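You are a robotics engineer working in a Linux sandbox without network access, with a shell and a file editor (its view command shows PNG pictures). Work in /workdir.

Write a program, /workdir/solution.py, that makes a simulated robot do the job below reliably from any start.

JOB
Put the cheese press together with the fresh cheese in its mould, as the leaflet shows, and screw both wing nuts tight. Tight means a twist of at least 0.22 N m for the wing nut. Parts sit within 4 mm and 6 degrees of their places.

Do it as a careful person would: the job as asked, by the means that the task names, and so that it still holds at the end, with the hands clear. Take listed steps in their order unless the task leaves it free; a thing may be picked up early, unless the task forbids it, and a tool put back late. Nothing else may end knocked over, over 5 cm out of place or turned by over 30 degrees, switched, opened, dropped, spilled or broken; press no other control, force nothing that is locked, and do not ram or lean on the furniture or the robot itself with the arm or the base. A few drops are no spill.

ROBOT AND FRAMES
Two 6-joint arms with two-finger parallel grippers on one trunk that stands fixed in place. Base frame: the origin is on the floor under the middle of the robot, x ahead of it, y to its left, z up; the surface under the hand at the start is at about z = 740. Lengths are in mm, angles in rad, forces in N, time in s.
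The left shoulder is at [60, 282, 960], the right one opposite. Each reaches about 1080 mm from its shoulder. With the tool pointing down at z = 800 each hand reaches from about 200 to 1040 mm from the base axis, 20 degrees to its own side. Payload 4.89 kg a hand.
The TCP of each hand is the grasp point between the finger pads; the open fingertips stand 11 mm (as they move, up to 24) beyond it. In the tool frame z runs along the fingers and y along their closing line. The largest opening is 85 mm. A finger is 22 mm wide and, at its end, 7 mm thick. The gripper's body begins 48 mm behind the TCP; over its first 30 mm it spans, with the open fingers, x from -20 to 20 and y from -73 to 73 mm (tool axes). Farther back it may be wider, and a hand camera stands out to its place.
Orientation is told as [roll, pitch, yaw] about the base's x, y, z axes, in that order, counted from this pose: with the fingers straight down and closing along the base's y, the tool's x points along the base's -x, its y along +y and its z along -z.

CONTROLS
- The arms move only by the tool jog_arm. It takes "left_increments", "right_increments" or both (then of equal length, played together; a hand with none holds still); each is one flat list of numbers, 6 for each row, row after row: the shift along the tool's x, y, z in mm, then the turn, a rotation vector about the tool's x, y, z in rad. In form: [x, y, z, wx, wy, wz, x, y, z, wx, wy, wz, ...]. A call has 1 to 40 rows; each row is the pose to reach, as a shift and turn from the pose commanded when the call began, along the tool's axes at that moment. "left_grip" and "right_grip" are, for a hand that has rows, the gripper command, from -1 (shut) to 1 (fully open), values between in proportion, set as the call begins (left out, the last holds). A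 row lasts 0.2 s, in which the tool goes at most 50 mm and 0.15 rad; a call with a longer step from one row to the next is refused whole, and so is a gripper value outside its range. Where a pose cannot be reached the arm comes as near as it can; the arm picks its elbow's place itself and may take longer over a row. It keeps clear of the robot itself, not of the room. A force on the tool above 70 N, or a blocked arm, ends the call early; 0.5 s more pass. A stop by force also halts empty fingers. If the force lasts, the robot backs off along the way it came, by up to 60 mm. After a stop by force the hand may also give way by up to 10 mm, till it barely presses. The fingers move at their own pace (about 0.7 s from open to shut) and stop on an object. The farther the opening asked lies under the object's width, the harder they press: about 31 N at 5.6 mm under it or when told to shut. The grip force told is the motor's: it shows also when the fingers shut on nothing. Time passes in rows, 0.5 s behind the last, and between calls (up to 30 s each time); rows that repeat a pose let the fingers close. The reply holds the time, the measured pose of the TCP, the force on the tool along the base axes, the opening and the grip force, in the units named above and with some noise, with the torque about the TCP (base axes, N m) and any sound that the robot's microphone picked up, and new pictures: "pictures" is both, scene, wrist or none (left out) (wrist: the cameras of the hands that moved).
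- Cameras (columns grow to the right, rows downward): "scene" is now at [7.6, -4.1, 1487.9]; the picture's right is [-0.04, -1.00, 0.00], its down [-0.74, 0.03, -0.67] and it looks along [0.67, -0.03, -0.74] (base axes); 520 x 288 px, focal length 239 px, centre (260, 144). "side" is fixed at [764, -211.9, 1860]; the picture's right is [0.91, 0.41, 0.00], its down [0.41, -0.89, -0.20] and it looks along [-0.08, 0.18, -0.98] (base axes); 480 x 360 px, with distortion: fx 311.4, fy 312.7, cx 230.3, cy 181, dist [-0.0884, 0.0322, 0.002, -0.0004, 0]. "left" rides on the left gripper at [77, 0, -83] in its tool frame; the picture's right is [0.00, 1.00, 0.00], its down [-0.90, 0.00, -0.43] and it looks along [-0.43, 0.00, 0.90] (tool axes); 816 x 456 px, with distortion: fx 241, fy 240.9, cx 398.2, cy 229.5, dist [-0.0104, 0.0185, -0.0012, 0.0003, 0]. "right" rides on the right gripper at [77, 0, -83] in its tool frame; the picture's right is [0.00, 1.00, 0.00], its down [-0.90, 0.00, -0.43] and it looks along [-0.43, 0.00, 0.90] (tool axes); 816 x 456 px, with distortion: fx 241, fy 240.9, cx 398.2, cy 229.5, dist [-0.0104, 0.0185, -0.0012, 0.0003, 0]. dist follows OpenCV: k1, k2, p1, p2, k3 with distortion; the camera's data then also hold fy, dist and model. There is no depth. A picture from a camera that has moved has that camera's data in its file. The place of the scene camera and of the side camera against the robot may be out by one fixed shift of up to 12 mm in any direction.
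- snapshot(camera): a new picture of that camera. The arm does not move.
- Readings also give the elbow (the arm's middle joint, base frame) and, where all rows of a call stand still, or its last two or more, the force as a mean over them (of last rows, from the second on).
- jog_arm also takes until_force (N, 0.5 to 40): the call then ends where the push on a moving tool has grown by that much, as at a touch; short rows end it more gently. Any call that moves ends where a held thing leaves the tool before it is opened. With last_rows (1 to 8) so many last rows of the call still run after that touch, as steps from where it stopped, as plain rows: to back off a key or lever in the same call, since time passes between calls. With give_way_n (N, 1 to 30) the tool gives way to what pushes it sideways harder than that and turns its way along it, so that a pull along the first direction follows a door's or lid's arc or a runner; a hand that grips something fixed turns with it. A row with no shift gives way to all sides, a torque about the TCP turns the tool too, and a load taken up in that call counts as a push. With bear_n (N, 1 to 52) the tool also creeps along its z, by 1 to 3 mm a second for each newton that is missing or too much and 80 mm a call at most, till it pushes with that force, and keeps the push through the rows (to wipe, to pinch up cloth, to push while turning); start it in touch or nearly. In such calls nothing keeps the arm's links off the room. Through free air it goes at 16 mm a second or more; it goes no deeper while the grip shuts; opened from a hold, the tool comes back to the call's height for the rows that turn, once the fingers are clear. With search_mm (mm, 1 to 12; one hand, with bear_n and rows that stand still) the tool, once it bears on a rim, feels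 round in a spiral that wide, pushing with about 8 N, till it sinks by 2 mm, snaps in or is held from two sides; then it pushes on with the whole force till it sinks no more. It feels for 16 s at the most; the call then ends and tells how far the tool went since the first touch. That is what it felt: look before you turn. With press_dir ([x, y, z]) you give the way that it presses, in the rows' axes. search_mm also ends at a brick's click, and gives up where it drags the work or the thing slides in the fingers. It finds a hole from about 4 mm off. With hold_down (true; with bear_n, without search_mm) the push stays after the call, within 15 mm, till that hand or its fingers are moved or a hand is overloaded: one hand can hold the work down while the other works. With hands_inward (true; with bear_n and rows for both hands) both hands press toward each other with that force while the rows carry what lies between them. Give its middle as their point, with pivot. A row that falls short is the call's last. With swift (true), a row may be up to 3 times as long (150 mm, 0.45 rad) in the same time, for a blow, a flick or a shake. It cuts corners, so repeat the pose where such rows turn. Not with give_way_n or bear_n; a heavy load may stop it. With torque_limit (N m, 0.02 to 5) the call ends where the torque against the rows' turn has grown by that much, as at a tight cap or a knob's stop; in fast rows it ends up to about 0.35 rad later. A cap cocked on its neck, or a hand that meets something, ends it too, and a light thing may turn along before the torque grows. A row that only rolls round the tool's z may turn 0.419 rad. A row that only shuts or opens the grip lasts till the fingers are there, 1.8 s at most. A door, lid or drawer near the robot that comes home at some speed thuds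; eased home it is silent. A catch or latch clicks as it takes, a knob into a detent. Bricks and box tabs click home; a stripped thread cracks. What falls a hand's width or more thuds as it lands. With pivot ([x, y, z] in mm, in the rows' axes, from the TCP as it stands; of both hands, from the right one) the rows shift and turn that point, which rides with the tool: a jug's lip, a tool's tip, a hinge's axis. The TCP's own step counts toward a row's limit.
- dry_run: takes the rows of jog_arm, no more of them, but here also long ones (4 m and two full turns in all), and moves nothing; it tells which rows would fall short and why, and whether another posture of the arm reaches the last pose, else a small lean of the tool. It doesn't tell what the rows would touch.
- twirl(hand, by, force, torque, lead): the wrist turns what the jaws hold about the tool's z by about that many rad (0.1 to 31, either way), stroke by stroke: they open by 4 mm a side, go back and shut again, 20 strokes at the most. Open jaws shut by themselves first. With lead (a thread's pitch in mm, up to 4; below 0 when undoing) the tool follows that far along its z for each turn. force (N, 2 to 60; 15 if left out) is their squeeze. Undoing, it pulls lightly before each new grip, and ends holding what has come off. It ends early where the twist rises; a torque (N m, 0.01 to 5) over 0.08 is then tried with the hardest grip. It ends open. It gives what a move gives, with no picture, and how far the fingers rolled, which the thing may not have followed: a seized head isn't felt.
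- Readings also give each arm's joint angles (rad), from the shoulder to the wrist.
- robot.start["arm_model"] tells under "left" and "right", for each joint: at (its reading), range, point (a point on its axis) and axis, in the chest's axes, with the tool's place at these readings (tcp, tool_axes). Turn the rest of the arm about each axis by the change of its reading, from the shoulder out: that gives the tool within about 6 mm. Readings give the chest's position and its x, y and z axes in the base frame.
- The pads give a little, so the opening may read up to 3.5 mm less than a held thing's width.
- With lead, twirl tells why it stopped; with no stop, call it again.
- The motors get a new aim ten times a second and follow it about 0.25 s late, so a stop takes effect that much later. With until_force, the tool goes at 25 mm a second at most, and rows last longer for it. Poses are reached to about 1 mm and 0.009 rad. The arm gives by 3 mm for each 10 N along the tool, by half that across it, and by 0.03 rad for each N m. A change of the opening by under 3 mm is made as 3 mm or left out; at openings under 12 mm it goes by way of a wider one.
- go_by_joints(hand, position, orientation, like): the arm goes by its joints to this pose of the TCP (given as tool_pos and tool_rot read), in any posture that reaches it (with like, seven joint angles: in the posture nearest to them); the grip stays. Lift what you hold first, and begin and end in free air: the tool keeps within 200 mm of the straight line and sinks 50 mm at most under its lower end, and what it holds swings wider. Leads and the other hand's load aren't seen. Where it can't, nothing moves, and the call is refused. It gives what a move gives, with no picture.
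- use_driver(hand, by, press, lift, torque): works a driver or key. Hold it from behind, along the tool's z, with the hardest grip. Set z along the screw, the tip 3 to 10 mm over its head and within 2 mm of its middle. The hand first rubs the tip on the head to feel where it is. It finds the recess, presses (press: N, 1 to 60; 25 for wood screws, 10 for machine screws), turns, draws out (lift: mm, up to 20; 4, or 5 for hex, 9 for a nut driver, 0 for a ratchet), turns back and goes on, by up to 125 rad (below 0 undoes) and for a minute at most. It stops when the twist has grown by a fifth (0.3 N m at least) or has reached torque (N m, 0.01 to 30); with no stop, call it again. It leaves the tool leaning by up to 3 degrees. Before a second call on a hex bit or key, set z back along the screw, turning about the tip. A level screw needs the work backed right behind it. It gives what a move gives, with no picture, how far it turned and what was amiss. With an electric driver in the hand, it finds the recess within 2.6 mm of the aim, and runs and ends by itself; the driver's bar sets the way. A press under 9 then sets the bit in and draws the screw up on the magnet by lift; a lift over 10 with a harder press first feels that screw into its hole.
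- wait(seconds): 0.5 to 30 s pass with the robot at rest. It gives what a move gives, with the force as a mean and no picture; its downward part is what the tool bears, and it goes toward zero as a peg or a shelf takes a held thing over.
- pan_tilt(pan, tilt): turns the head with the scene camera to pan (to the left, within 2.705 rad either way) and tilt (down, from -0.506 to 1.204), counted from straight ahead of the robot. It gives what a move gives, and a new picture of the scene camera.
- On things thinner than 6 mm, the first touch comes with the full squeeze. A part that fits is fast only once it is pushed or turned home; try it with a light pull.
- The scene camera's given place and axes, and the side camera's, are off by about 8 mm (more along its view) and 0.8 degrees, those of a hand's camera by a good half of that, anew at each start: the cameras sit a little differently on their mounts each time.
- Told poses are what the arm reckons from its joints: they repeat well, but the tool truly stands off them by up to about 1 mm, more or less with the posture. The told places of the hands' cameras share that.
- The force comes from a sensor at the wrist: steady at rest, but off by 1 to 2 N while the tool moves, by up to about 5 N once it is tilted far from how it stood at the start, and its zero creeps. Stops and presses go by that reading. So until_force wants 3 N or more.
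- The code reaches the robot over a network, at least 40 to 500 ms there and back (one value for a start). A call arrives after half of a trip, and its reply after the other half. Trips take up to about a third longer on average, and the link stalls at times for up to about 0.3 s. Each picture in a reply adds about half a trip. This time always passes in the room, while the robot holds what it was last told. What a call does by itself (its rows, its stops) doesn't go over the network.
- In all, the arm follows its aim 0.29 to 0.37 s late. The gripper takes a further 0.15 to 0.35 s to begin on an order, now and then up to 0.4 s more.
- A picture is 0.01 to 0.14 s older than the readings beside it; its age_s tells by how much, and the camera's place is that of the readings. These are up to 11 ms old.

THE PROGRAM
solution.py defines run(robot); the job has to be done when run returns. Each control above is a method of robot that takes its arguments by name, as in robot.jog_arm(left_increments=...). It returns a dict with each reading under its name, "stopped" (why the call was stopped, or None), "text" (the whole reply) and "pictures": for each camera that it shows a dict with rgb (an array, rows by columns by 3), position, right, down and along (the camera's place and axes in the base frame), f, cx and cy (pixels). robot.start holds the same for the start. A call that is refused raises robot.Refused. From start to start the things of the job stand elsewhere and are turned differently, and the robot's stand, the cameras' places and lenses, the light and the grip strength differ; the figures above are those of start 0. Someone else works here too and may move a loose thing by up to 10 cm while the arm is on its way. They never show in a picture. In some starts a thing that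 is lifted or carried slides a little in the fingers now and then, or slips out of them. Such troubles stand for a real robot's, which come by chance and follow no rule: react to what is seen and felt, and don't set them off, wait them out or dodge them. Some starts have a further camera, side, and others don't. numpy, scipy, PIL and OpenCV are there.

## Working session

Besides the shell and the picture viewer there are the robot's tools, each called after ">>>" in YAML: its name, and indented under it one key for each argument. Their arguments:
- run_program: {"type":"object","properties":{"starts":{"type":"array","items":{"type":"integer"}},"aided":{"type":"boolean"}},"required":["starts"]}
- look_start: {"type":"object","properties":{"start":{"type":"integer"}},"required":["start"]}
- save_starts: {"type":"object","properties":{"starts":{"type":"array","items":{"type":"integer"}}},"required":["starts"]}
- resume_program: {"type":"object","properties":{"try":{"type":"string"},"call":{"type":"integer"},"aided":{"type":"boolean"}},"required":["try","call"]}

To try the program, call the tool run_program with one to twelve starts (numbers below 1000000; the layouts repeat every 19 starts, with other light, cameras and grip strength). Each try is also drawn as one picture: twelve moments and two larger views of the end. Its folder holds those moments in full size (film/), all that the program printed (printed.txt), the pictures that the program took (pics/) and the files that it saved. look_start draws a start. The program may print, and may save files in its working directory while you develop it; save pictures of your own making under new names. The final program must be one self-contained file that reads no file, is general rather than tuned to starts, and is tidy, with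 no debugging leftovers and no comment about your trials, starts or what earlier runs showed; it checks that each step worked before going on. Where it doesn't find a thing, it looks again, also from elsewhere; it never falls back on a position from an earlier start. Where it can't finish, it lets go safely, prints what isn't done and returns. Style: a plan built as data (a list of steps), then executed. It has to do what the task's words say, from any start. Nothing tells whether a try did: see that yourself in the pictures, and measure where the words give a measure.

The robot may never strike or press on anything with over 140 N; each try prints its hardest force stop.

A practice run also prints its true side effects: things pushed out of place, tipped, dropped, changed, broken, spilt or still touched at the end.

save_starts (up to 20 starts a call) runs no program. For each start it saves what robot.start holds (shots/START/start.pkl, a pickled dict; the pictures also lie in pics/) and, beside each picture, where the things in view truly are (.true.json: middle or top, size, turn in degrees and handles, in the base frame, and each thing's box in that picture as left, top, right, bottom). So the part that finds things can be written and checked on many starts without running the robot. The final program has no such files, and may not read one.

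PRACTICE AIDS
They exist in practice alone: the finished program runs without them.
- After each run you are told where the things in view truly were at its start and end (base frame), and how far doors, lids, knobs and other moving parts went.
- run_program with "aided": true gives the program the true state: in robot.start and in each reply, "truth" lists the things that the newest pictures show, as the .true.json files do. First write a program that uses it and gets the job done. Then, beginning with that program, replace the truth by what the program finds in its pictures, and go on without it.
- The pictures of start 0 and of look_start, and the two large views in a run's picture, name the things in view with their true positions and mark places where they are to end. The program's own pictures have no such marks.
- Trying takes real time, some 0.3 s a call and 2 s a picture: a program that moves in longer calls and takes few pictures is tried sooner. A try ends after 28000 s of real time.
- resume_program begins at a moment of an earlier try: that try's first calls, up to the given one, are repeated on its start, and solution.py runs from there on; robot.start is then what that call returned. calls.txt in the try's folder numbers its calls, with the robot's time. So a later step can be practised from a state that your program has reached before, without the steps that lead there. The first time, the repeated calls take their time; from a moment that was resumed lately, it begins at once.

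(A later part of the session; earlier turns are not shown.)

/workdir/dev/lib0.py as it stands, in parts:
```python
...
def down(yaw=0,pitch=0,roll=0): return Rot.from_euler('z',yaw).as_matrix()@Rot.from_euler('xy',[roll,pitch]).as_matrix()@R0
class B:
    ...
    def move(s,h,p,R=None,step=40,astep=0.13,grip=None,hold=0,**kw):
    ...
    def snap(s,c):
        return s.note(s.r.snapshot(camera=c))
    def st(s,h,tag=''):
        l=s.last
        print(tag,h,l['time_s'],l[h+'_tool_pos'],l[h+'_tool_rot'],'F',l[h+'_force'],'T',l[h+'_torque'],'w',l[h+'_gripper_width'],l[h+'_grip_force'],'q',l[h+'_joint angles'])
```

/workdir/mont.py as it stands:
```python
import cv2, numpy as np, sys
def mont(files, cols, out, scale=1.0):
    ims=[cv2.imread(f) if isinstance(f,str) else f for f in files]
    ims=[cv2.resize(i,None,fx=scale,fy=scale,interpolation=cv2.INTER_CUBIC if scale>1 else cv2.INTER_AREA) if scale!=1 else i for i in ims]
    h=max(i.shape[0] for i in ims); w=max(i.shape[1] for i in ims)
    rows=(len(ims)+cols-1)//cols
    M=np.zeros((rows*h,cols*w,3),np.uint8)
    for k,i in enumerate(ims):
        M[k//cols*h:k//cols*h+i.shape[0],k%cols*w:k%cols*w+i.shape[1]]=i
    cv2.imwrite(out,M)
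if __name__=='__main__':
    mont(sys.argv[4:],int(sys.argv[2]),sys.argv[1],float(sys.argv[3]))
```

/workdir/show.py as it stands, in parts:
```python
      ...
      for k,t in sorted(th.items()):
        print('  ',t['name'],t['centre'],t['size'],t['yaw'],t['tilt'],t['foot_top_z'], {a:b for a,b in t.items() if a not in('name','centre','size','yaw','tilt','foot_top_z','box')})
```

>>> run_program:
  starts: [0]
  aided: true

```text
start 0: the program ran to its end; ended at 15 s after 14 calls; force stops 0; side effects: none; picture: runs/003_start0/film.png
truly, at the start (base frame, mm): cheese press base middle [656.0, 26.0, 858.0], turned -92.0 degrees; whey tray middle [510.0, 240.0, 750.0], turned 108.0 degrees; mould strainer middle [557.0, 424.0, 749.0], turned 1.0 degrees; cheese mould middle [779.0, 424.0, 772.0], turned -50.0 degrees; fresh cheese middle [634.0, 234.0, 768.0], turned 109.0 degrees; press follower middle [821.0, 142.0, 757.0], turned -160.0 degrees; pusher block middle [526.0, -291.0, 763.0], turned -12.0 degrees; press bar middle [506.0, -84.0, 749.0], turned 83.0 degrees; spring spacer middle [649.0, -256.0, 747.0], turned -176.0 degrees; press spring middle [602.0, -129.0, 759.0], turned -169.0 degrees; brass collar middle [518.0, -394.0, 744.0], turned -38.0 degrees; spring spacer middle [605.0, -449.0, 747.0], turned 38.0 degrees; press spring middle [787.0, -9.0, 759.0], turned 156.0 degrees; brass collar middle [522.0, -466.0, 744.0], turned -50.0 degrees; wing nut middle [586.0, -186.0, 749.0], turned 87.0 degrees; wing nut middle [636.0, -323.0, 749.0], turned -37.0 degrees
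truly, at the end (base frame, mm): cheese press base middle [656.0, 26.0, 858.0], turned -92.0 degrees; whey tray middle [510.0, 240.0, 750.0], turned 108.0 degrees; mould strainer middle [557.0, 424.0, 749.0], turned 1.0 degrees; cheese mould middle [779.0, 424.0, 772.0], turned -50.0 degrees; fresh cheese middle [634.0, 234.0, 768.0], turned 109.0 degrees; press follower middle [821.0, 142.0, 757.0], turned -160.0 degrees; pusher block middle [526.0, -291.0, 763.0], turned -12.0 degrees; press bar middle [506.0, -84.0, 749.0], turned 83.0 degrees; spring spacer middle [649.0, -256.0, 747.0], turned -176.0 degrees; press spring middle [602.0, -129.0, 759.0], turned -169.0 degrees; brass collar middle [518.0, -394.0, 744.0], turned -38.0 degrees; spring spacer middle [605.0, -449.0, 747.0], turned 38.0 degrees; press spring middle [787.0, -9.0, 759.0], turned 156.0 degrees; brass collar middle [522.0, -466.0, 744.0], turned -50.0 degrees; wing nut middle [586.0, -186.0, 749.0], turned 87.0 degrees; wing nut middle [636.0, -323.0, 749.0], turned -37.0 degrees
[[-0.46947156  0.          0.88294759]
 [ 0.          1.          0.        ]
 [-0.88294759  0.         -0.46947156]]
 right 2.6 [642.9, -316.8, 1080.2] [-0.003, -1.084, 0.003] F [0.2, -3.6, -1.2] T [0.17, -0.15, 0.35] w 85.2 0.0 q [-0.086, 0.086, 0.0, 2.276, 3.444, 1.496, -0.042]
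 right 4.7 [695.7, -189.7, 1069.8] [-0.002, -1.084, 0.003] F [0.1, -2.5, -0.7] T [0.12, -0.11, 0.2] w 85.2 0.0 q [0.216, 0.309, 0.0, 2.021, 3.403, 1.759, 0.101]
 right 6.6 [695.7, -317.6, 1071.0] [0.003, -1.077, -0.006] F [0.3, -2.2, -0.3] T [0.11, -0.07, 0.17] w 85.2 0.1 q [-0.075, 0.213, 0.0, 2.147, 3.437, 1.504, -0.033]
stopped stopped in row 4 (right hand): the arm was blocked (forearm on something outside); the commanded pose is now the measured one
 right 9.1 [694.3, -368.7, 1069.5] [0.0, -1.078, 0.002] F [1.0, -3.3, -0.6] T [0.18, -0.04, 0.31] w 85.2 0.1 q [-0.201, 0.192, 0.0, 2.18, 3.44, 1.393, -0.098]
stopped stopped in row 3 (right hand): the arm was blocked; the commanded pose is now the measured one
 right 10.6 [689.0, -382.1, 1053.3] [0.0, -1.078, 0.004] F [0.4, -2.3, -0.9] T [0.09, -0.12, 0.19] w 85.2 0.0 q [-0.239, 0.211, 0.0, 2.213, 3.491, 1.358, -0.115]
 right 12.3 [676.1, -317.0, 990.4] [-0.003, -1.084, 0.004] F [1.0, -2.6, -0.3] T [0.13, -0.01, 0.22] w 85.2 0.1 q [-0.079, 0.368, 0.0, 2.258, 3.711, 1.503, -0.038]
 right 14.3 [674.8, -189.7, 990.7] [-0.005, -1.086, 0.003] F [0.5, -3.2, -0.4] T [0.17, -0.06, 0.28] w 85.2 0.0 q [0.229, 0.44, 0.0, 2.124, 3.639, 1.773, 0.106]
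taken
dict_keys(['stopped', 'text', 'taken', 'truth', 'pictures'])
```

View /workdir/runs/003_start0/film.png

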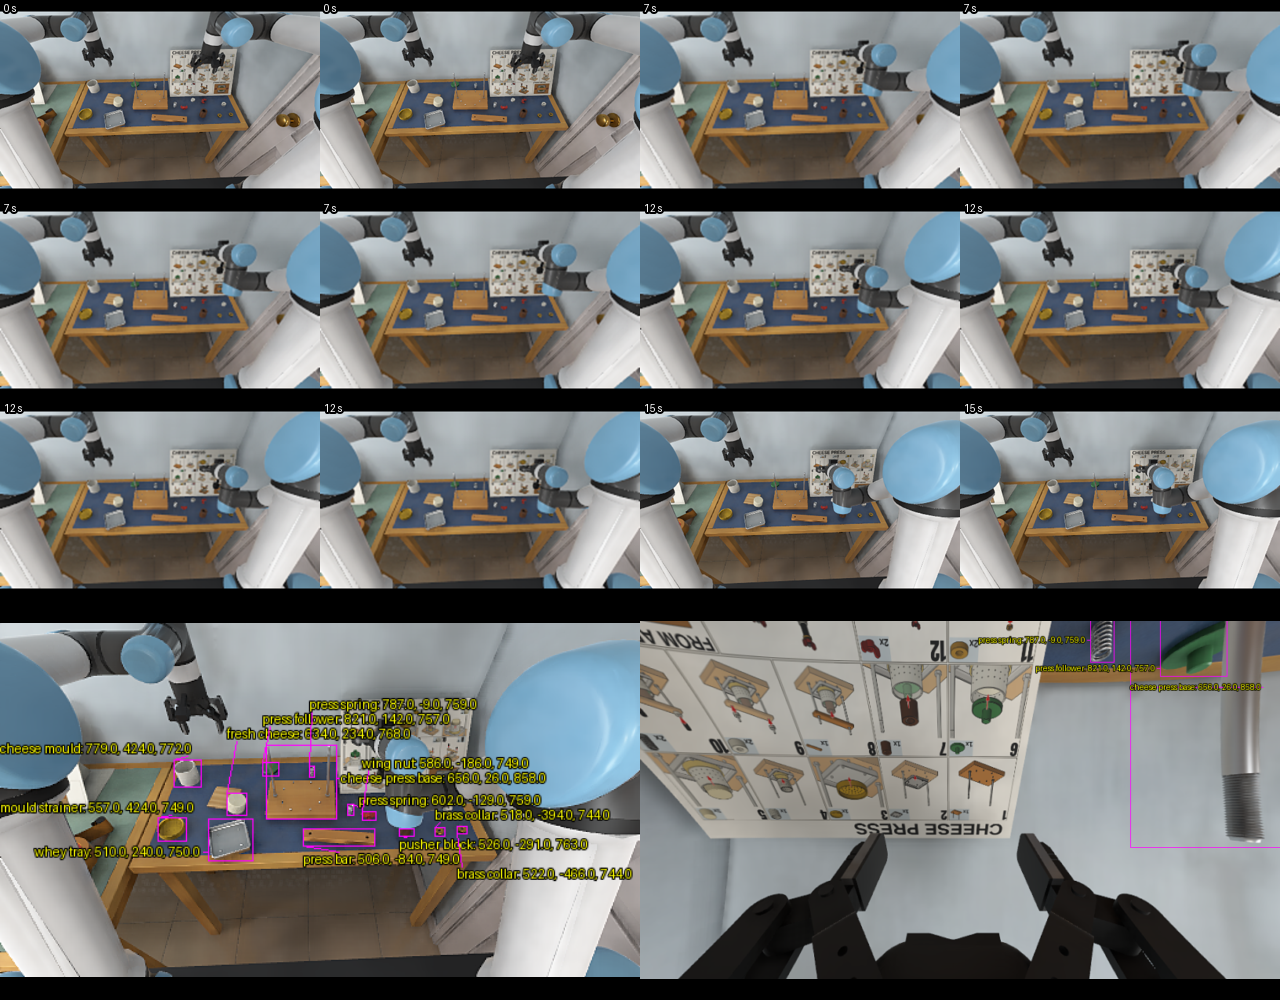

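```bash
cd /workdir; ls runs/003_start0/pics; python3 -c "
import cv2
from mont import mont
ims=[cv2.rotate(cv2.imread(f'runs/003_start0/pics/{k:03d}_right.png'),cv2.ROTATE_180) for k in (2,4,6,8,12,14)]
mont(ims,2,'v/a.png')"
```

```text
000_left.json
000_left.png
000_right.json
000_right.png
000_scene.json
000_scene.png
000_side.json
000_side.png
002_right.json
002_right.png
004_right.json
004_right.png
007_right.json
007_right.png
009_right.json
009_right.png
011_right.json
011_right.png
014_right.json
014_right.png
016_right.json
016_right.png[ WARN:0@0.069] global loadsave.cpp:275 findDecoder imread_('runs/003_start0/pics/006_right.png'): can't open/read file: check file path/integrity
[ WARN:0@0.069] global loadsave.cpp:275 findDecoder imread_('runs/003_start0/pics/008_right.png'): can't open/read file: check file path/integrity
[ WARN:0@0.069] global loadsave.cpp:275 findDecoder imread_('runs/003_start0/pics/012_right.png'): can't open/read file: check file path/integrity
Traceback (most recent call last):
  File "<string>", line 5, in <module>
    mont(ims,2,'v/a.png')
    ~~~~^^^^^^^^^^^^^^^^^
  File "/workdir/mont.py", line 5, in mont
    h=max(i.shape[0] for i in ims); w=max(i.shape[1] for i in ims)
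  File "/workdir/mont.py", line 5, in <genexpr>
    h=max(i.shape[0] for i in ims); w=max(i.shape[1] for i in ims)
          ^^^^^^^
AttributeError: 'NoneType' object has no attribute 'shape'
```

View /workdir/v/a.png

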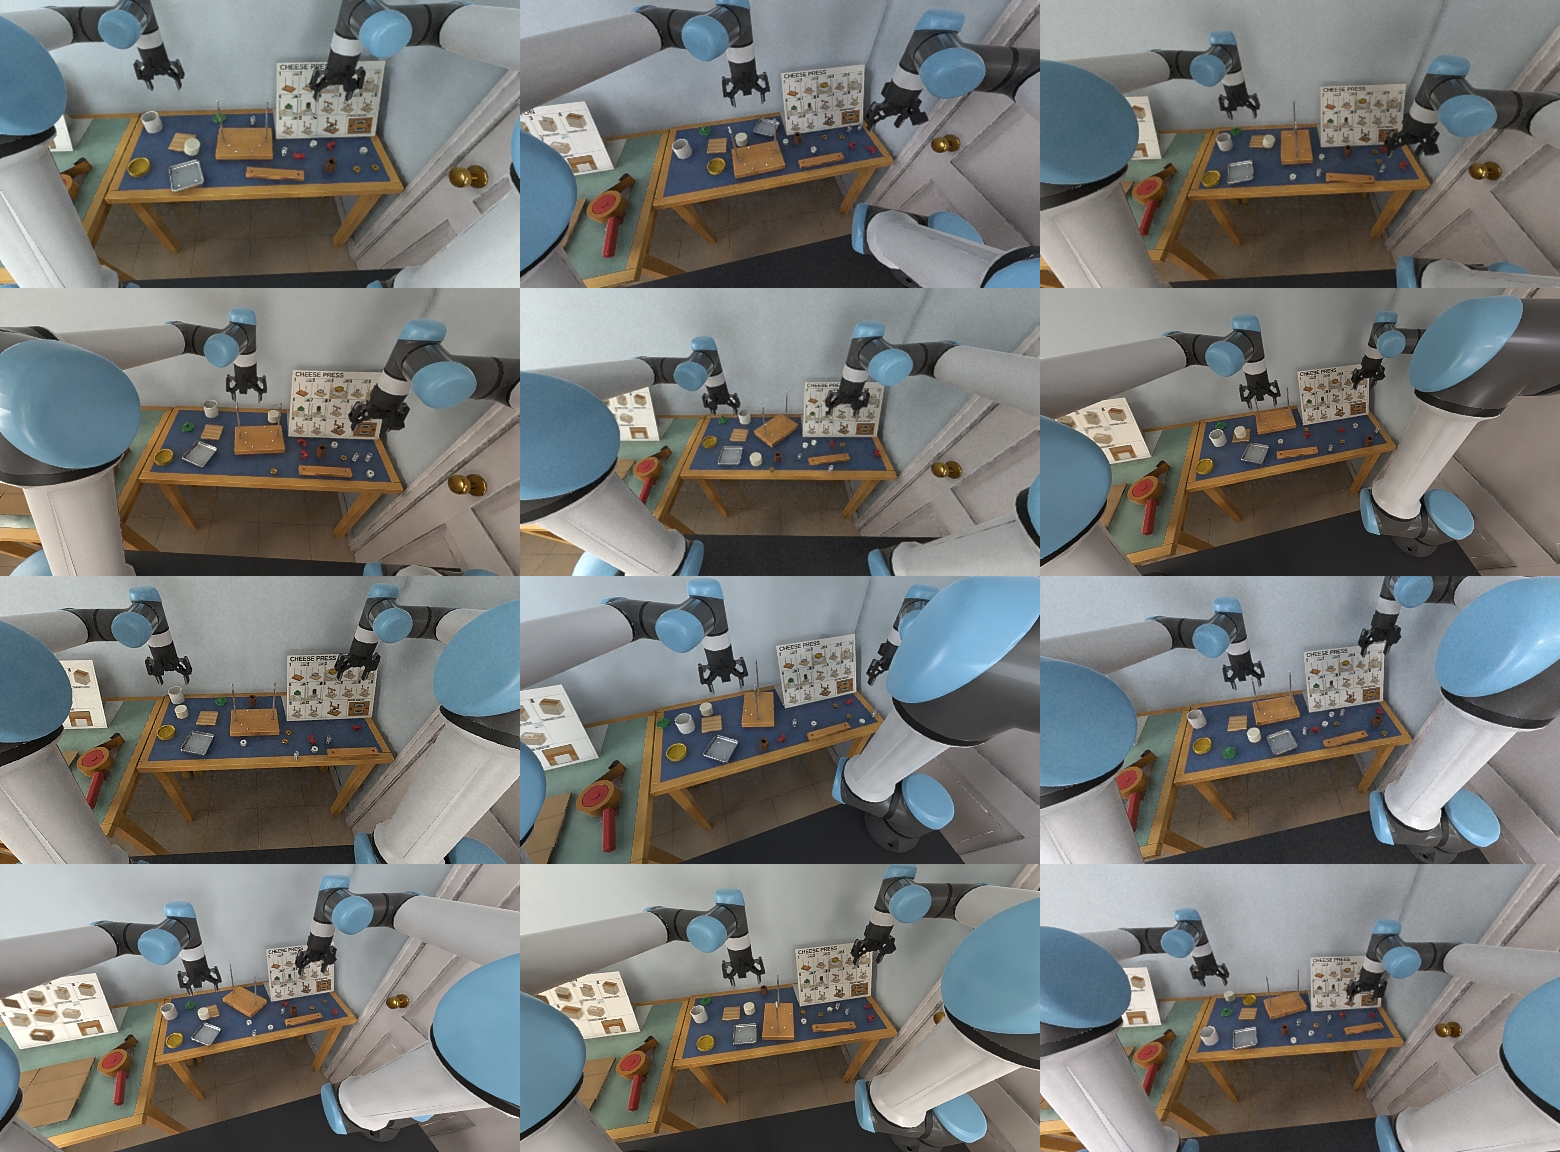

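```bash
cd /workdir; cat > dev/e1.py <<'E'
def run(robot):
    b=B(robot)
    R=down(0,-math.radians(55))
    b.move('right',[640,-240,1000],R,grip=1)
    for y,z,yaw in [(-200,935,0),(-200,880,0),(-200,830,0),(-300,830,0),(-300,880,0),(-300,935,0),(-400,935,-.5),(-400,880,-.5),(-400,830,-.5)]:
        x=688+(z-740)*0.25-45
        b.move('right',[x,y,z],down(yaw,-math.radians(55)),grip=1)
        b.st('right')
        r=b.snap('right')
E
cat dev/lib0.py dev/e1.py > solution.py
```

```text
(no output)
```

>>> run_program:
  starts: [0]

```text
start 0: the program ran to its end; ended at 17 s after 19 calls; force stops 0; side effects: none; picture: runs/004_start0/film.png
truly, at the start (base frame, mm): cheese press base middle [656.0, 26.0, 858.0], turned -92.0 degrees; whey tray middle [510.0, 240.0, 750.0], turned 108.0 degrees; mould strainer middle [557.0, 424.0, 749.0], turned 1.0 degrees; cheese mould middle [779.0, 424.0, 772.0], turned -50.0 degrees; fresh cheese middle [634.0, 234.0, 768.0], turned 109.0 degrees; press follower middle [821.0, 142.0, 757.0], turned -160.0 degrees; pusher block middle [526.0, -291.0, 763.0], turned -12.0 degrees; press bar middle [506.0, -84.0, 749.0], turned 83.0 degrees; spring spacer middle [649.0, -256.0, 747.0], turned -176.0 degrees; press spring middle [602.0, -129.0, 759.0], turned -169.0 degrees; brass collar middle [518.0, -394.0, 744.0], turned -38.0 degrees; spring spacer middle [605.0, -449.0, 747.0], turned 38.0 degrees; press spring middle [787.0, -9.0, 759.0], turned 156.0 degrees; brass collar middle [522.0, -466.0, 744.0], turned -50.0 degrees; wing nut middle [586.0, -186.0, 749.0], turned 87.0 degrees; wing nut middle [636.0, -323.0, 749.0], turned -37.0 degrees
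truly, at the end (base frame, mm): cheese press base middle [656.0, 26.0, 858.0], turned -92.0 degrees; whey tray middle [510.0, 240.0, 750.0], turned 108.0 degrees; mould strainer middle [557.0, 424.0, 749.0], turned 1.0 degrees; cheese mould middle [779.0, 424.0, 772.0], turned -50.0 degrees; fresh cheese middle [634.0, 234.0, 768.0], turned 109.0 degrees; press follower middle [821.0, 142.0, 757.0], turned -160.0 degrees; pusher block middle [526.0, -291.0, 763.0], turned -12.0 degrees; press bar middle [506.0, -84.0, 749.0], turned 83.0 degrees; spring spacer middle [649.0, -256.0, 747.0], turned -176.0 degrees; press spring middle [602.0, -129.0, 759.0], turned -169.0 degrees; brass collar middle [518.0, -394.0, 744.0], turned -38.0 degrees; spring spacer middle [605.0, -449.0, 747.0], turned 38.0 degrees; press spring middle [787.0, -9.0, 759.0], turned 156.0 degrees; brass collar middle [522.0, -466.0, 744.0], turned -50.0 degrees; wing nut middle [586.0, -186.0, 749.0], turned 87.0 degrees; wing nut middle [636.0, -323.0, 749.0], turned -37.0 degrees
 right 3.8 [692.4, -199.9, 935.1] [0.0, -0.963, 0.001] F [0.0, -2.6, 0.0] T [0.18, -0.05, 0.22] w 85.2 0.0 q [0.19, 0.518, 0.0, 2.091, 3.566, 1.726, 0.108]
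 right 5.3 [677.9, -200.0, 879.5] [0.0, -0.965, 0.001] F [0.8, -2.2, 0.3] T [0.14, 0.07, 0.18] w 85.2 0.1 q [0.195, 0.641, 0.0, 2.131, 3.728, 1.73, 0.112]
 right 6.9 [665.5, -199.9, 830.1] [0.002, -0.956, -0.008] F [0.7, -3.0, -1.2] T [0.22, -0.12, 0.27] w 85.2 0.2 q [0.204, 0.756, 0.0, 2.143, 3.847, 1.744, 0.124]
 right 8.6 [665.9, -300.2, 830.7] [0.002, -0.956, 0.001] F [-0.1, -3.3, -0.8] T [0.23, -0.13, 0.28] w 85.2 0.0 q [-0.037, 0.733, 0.0, 2.251, 3.941, 1.536, -0.023]
 right 10.1 [678.0, -299.5, 879.9] [0.0, -0.964, 0.004] F [0.5, -2.8, -0.7] T [0.19, -0.08, 0.23] w 85.2 0.1 q [-0.035, 0.602, 0.0, 2.236, 3.801, 1.541, -0.021]
 right 11.6 [691.2, -300.5, 934.9] [-0.016, -0.956, 0.005] F [0.6, -2.3, -1.1] T [0.16, -0.12, 0.17] w 85.2 0.1 q [-0.028, 0.464, 0.0, 2.194, 3.615, 1.559, -0.019]
 right 13.7 [692.6, -399.6, 934.7] [0.009, -0.962, -0.501] F [-0.2, -2.1, 0.0] T [0.09, -0.02, 0.12] w 85.2 0.1 q [-0.044, 0.487, 0.0, 2.143, 3.543, 1.932, 0.272]
 right 15.2 [677.4, -399.8, 880.1] [0.01, -0.962, -0.511] F [0.5, -2.4, 0.9] T [0.18, 0.12, 0.1] w 85.2 0.1 q [-0.042, 0.611, 0.0, 2.185, 3.705, 1.941, 0.281]
 right 16.9 [665.8, -400.2, 830.2] [-0.011, -0.958, -0.494] F [0.6, -1.9, 0.4] T [0.11, 0.06, 0.05] w 85.2 0.1 q [-0.042, 0.738, 0.0, 2.199, 3.841, 1.946, 0.274]
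```

```bash
cd /workdir; ls runs/004_start0/pics/*right.png; python3 -c "
import cv2,glob
from mont import mont
ims=[cv2.rotate(cv2.imread(f),cv2.ROTATE_180)[150:] for f in sorted(glob.glob('runs/004_start0/pics/*right.png'))[1:]]
mont(ims,2,'v/a.png')"
```

```text
runs/004_start0/pics/000_right.png
runs/004_start0/pics/003_right.png
runs/004_start0/pics/006_right.png
runs/004_start0/pics/008_right.png
runs/004_start0/pics/010_right.png
runs/004_start0/pics/012_right.png
runs/004_start0/pics/015_right.png
runs/004_start0/pics/017_right.png
runs/004_start0/pics/019_right.png
runs/004_start0/pics/022_right.png
```

View /workdir/v/a.png

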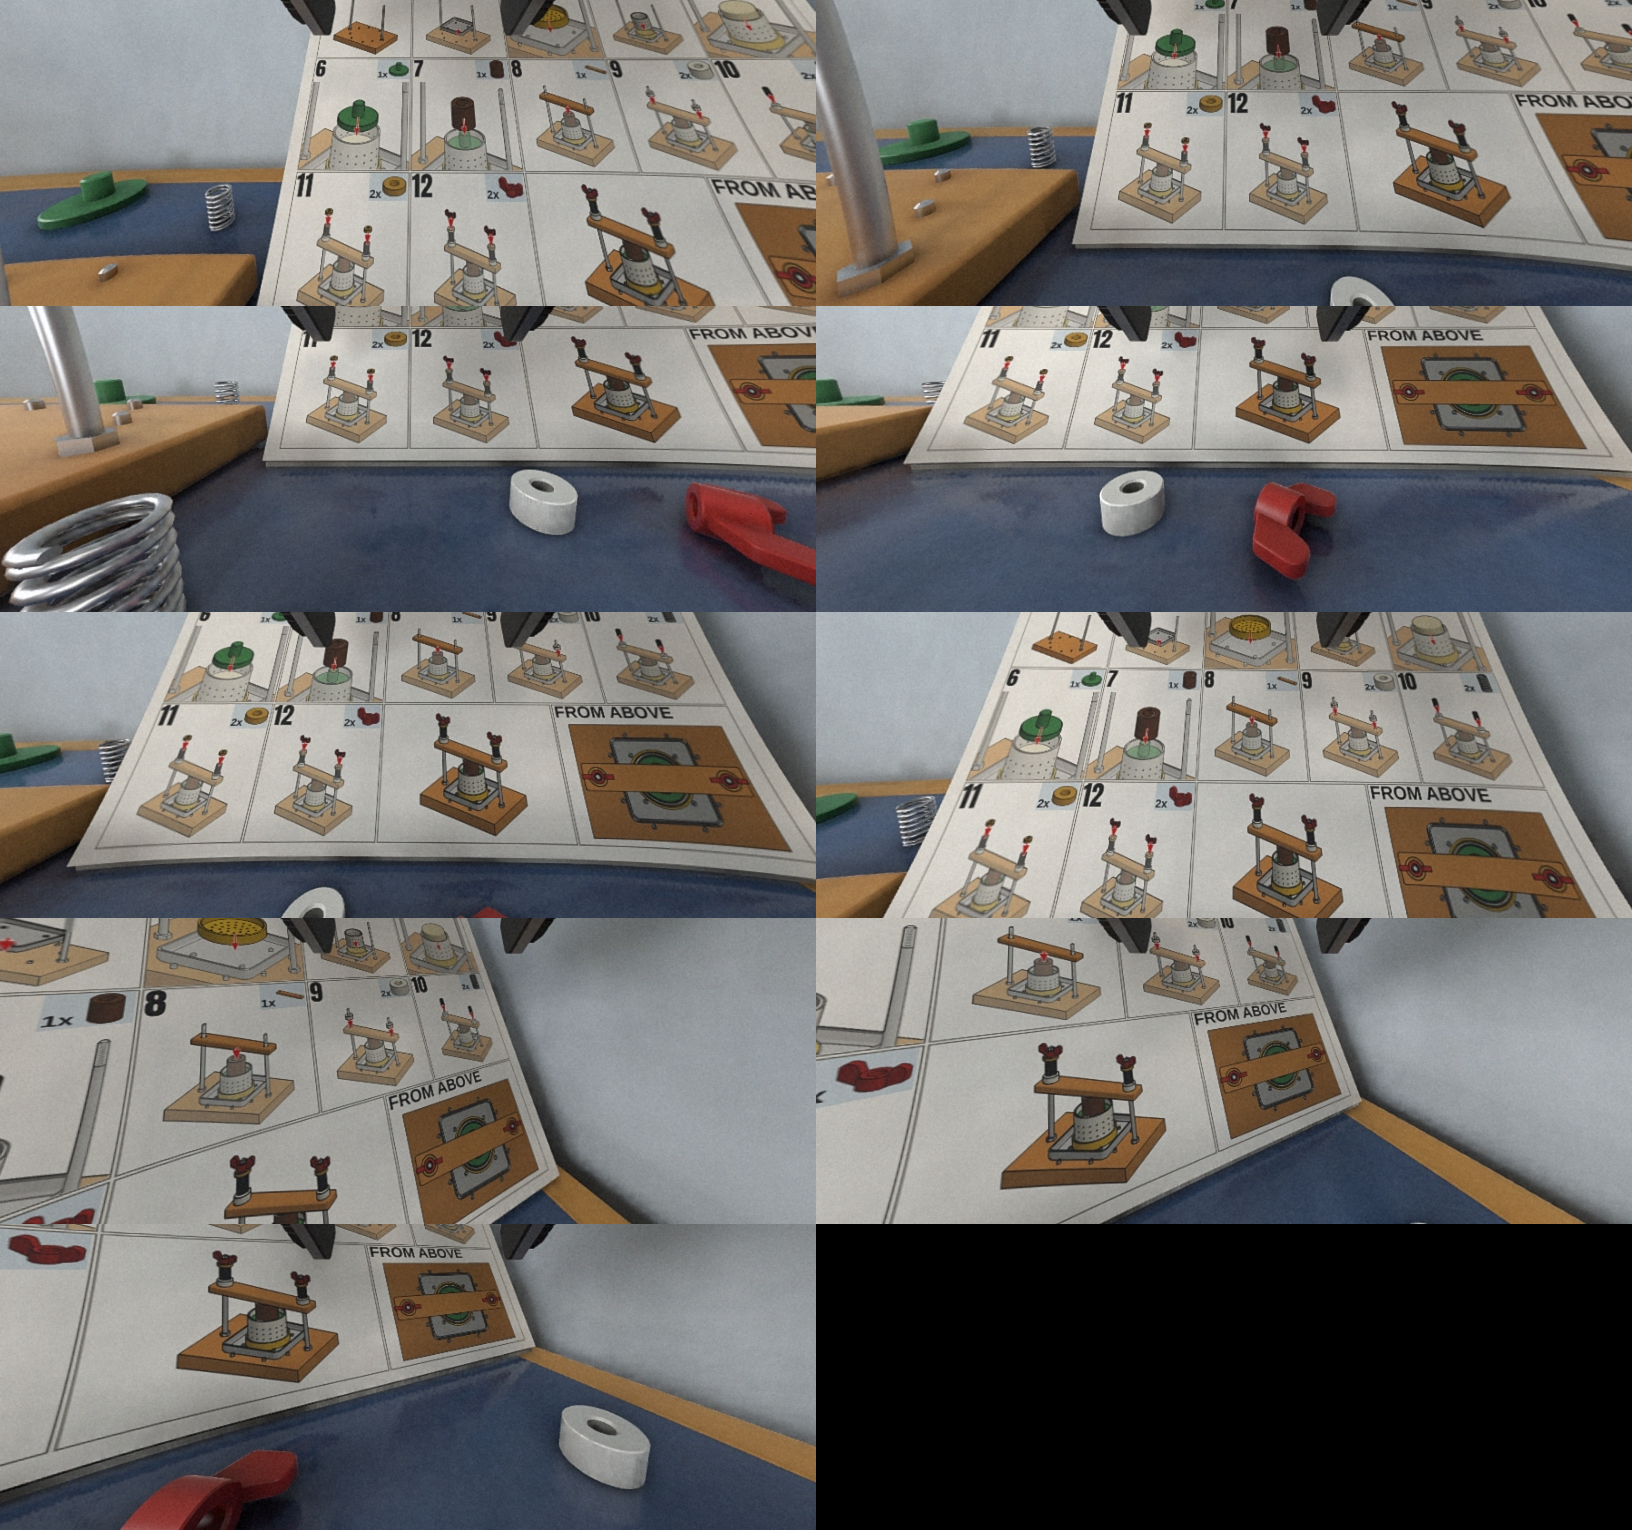

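```bash
cd /workdir; cat > dev/camu.py <<'E'
import cv2, json, numpy as np
def loadpic(f):
    c=json.load(open(f.replace('.png','.json')))
    c['rgb']=cv2.imread(f)[:,:,::-1].copy()
    for k in('position','right','down','along'): c[k]=np.array(c[k],float)
    return c
def project(c,P):
    P=np.asarray(P,float)-c['position']
    z=P@c['along']; x=P@c['right']/z; y=P@c['down']/z
    k1,k2,p1,p2,k3=c.get('dist',[0]*5)
    r2=x*x+y*y; g=1+k1*r2+k2*r2*r2+k3*r2**3
    xd=x*g+2*p1*x*y+p2*(r2+2*x*x); yd=y*g+p1*(r2+2*y*y)+2*p2*x*y
    return np.stack([c['cx']+c['f']*xd,c['cy']+c.get('fy',c['f'])*yd],-1)
def ray(c,uv):
    uv=np.asarray(uv,float)
    K=np.array([[c['f'],0,c['cx']],[0,c.get('fy',c['f']),c['cy']],[0,0,1]])
    n=cv2.undistortPointsIter(uv.reshape(-1,1,2),K,np.array(c.get('dist',[0]*5),float),None,None,(3,50,1e-9)).reshape(uv.shape)
    d=n[...,:1]*c['right']+n[...,1:]*c['down']+c['along']
    return d/np.linalg.norm(d,axis=-1,keepdims=True)
def onplane(c,uv,z):
    d=ray(c,uv); return c['position']+d*((z-c['position'][2])/d[...,2:])
def rectify(c,o,ex,ey,w,h,s):
    u,v=np.meshgrid(np.arange(int(w*s))/s,np.arange(int(h*s))/s)
    P=np.asarray(o,float)+u[...,None]*np.asarray(ex,float)+v[...,None]*np.asarray(ey,float)
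    m=project(c,P).astype(np.float32)
    return cv2.remap(c['rgb'],m[...,0],m[...,1],cv2.INTER_CUBIC)
def tri(cs,uvs):
    A=np.zeros((3,3));b=np.zeros(3)
    for c,uv in zip(cs,uvs):
        d=ray(c,uv); M=np.eye(3)-np.outer(d,d); A+=M; b+=M@c['position']
    return np.linalg.solve(A,b)
E
python3 -c "
import sys; sys.path.insert(0,'dev')
from camu import *
from mont import mont
t=np.radians(25)
ey=-np.array([np.sin(t),0,np.cos(t)])
o=np.array([690,-90,745])-ey*340
ims=[rectify(loadpic(f'runs/003_start0/pics/{k}_right.png'),o,[0,-1,0],ey,450,220,3.4)[:,:,::-1] for k in ('014','016')]
mont(ims,1,'v/a.png')"
```

```text
(no output)
```

View /workdir/v/a.png

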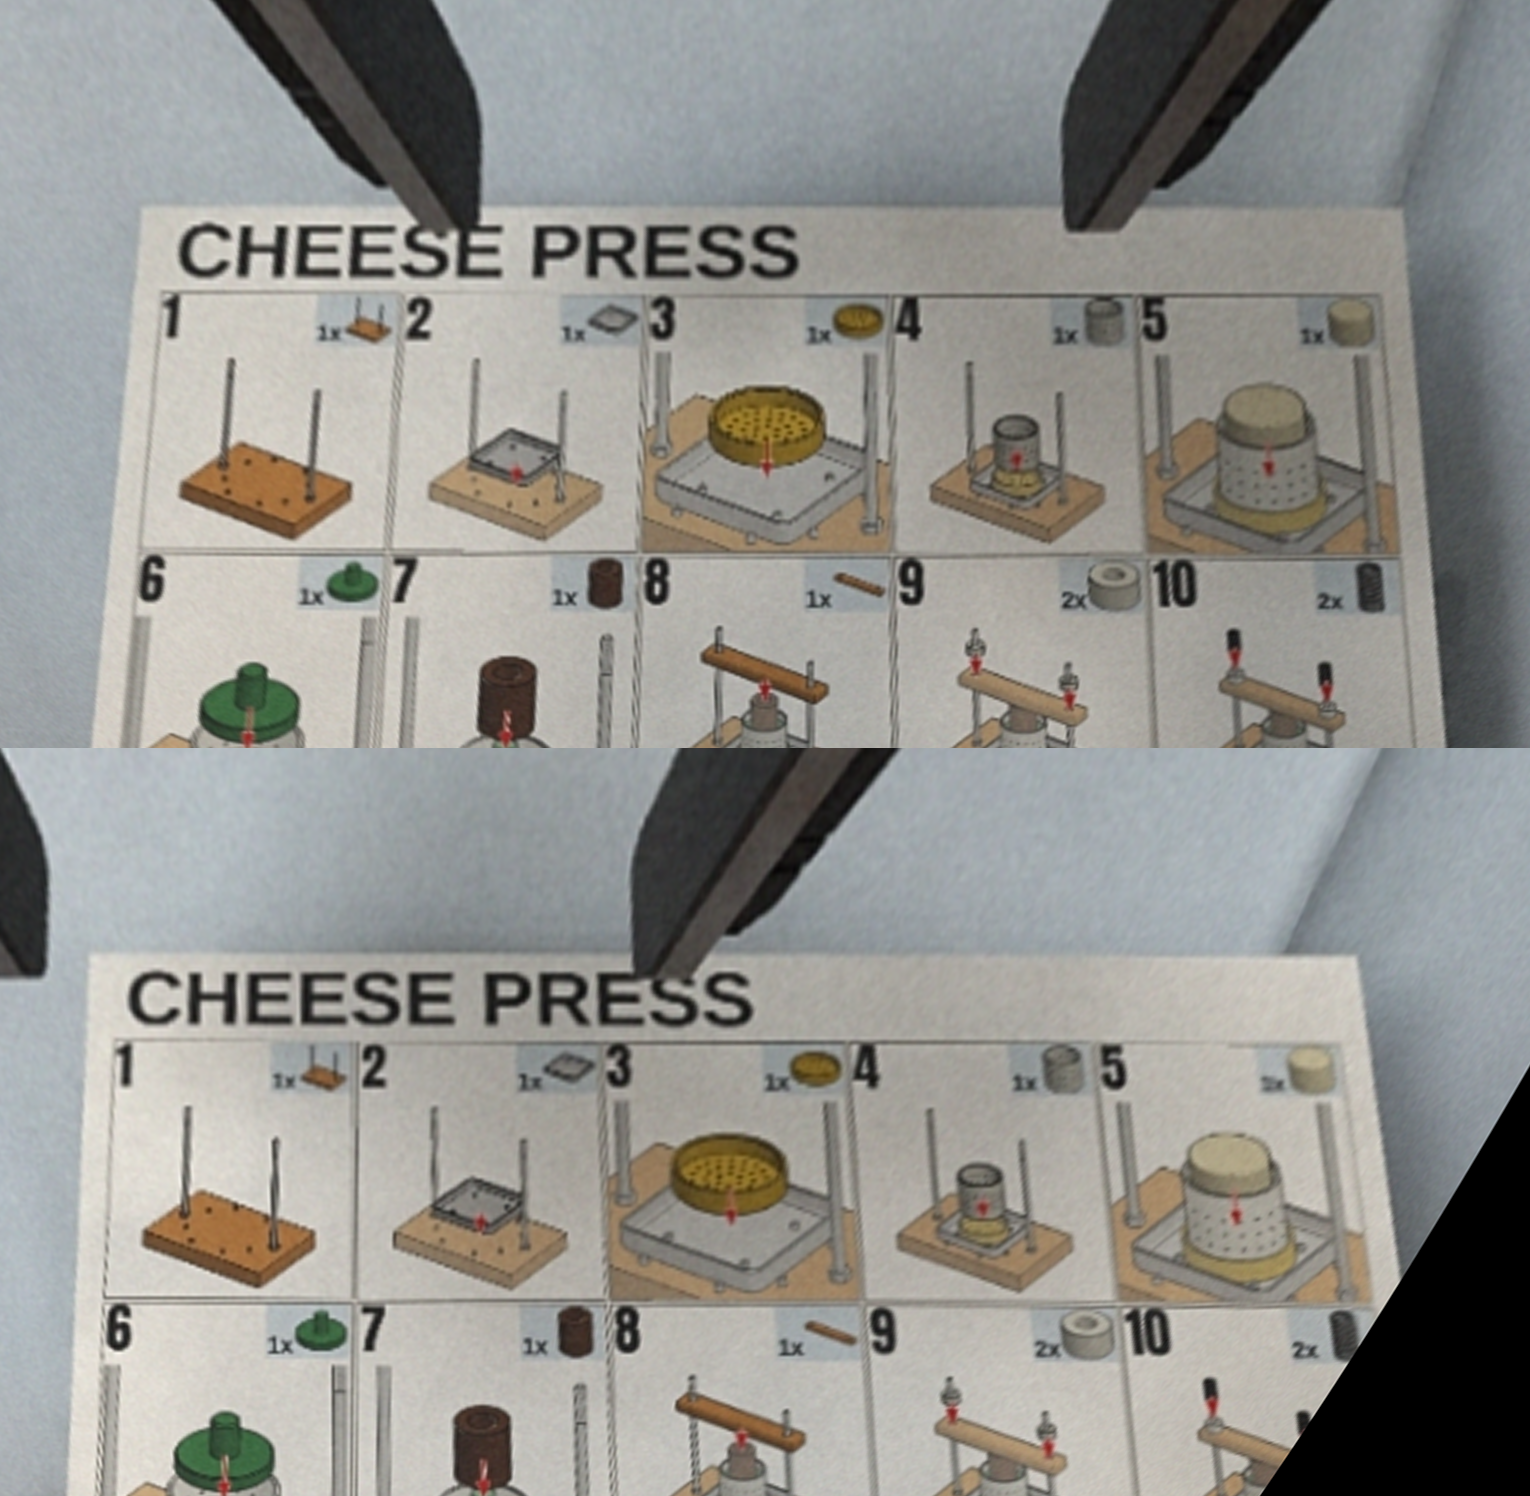

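```bash
cd /workdir; cat > dev/tr.py <<'E'
import json,glob,pickle,numpy as np
def truth(s):
    th={}
    for f in sorted(glob.glob(f'/workdir/shots/{s}/pics/*.true.json')):
        for t in json.load(open(f))['things']:
            th[(t['name'],tuple(t['centre']))]=t
    return list(th.values())
def start(s): return pickle.load(open(f'/workdir/shots/{s}/start.pkl','rb'))
E
cat > dev/plot.py <<'E'
import sys; sys.path.insert(0,'dev')
from tr import *
import cv2
from mont import mont
ims=[]
for s in range(19):
    im=np.full((330,700,3),255,np.uint8)
    def px(p): return (int(350-p[1]*.5),int(530-p[0]*.5))
    T=truth(s)
    odd=[]
    for t in T:
        c=t['centre'];a=np.radians(t['yaw']);sx,sy,sz=t['size']
        if t['name']=='wing nut': sy=sz
        ex=np.array([np.cos(a),np.sin(a)]);ey=np.array([-ex[1],ex[0]])
        if sx==sy and t['name']!='whey tray': cv2.circle(im,px(c),int(sx/4),(0,0,0),1)
        else: cv2.polylines(im,[np.array([px(c[:2]+i*sx/2*ex+j*sy/2*ey) for i,j in[(1,1),(1,-1),(-1,-1),(-1,1)]])],True,(0,0,255) if t['name']=='wing nut' else (0,0,0))
        cv2.putText(im,t['name'].split()[-1][:3],px(c),0,.35,(255,0,0))
        if t['tilt'] not in(0,) and t['name']!='wing nut' or (t['name']=='wing nut' and t['tilt']!=90) or (t['foot_top_z'][0]!=740): odd.append((t['name'],t['tilt'],t['foot_top_z']))
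    print(s,len(T),odd,[(t['centre'],t['yaw']) for t in T if t['name']=='cheese press base'], {k for t in T for k in t}-{'name','centre','size','yaw','tilt','foot_top_z','box'})
    cv2.putText(im,str(s),(5,20),0,.6,(0,0,0)); cv2.rectangle(im,(0,0),(699,329),(0,0,0))
    ims.append(im)
mont(ims[:10],2,'v/a.png');mont(ims[10:],2,'v/b.png')
import collections
sz=collections.defaultdict(set)
for s in range(19):
    for t in truth(s): sz[t['name']].add(tuple(t['size']))
print(dict(sz))
E
PYTHONPATH=. python3 dev/plot.py
```

```text
Traceback (most recent call last):
  File "/workdir/dev/plot.py", line 3, in <module>
    import cv2
ModuleNotFoundError: No module named 'cv2'
```

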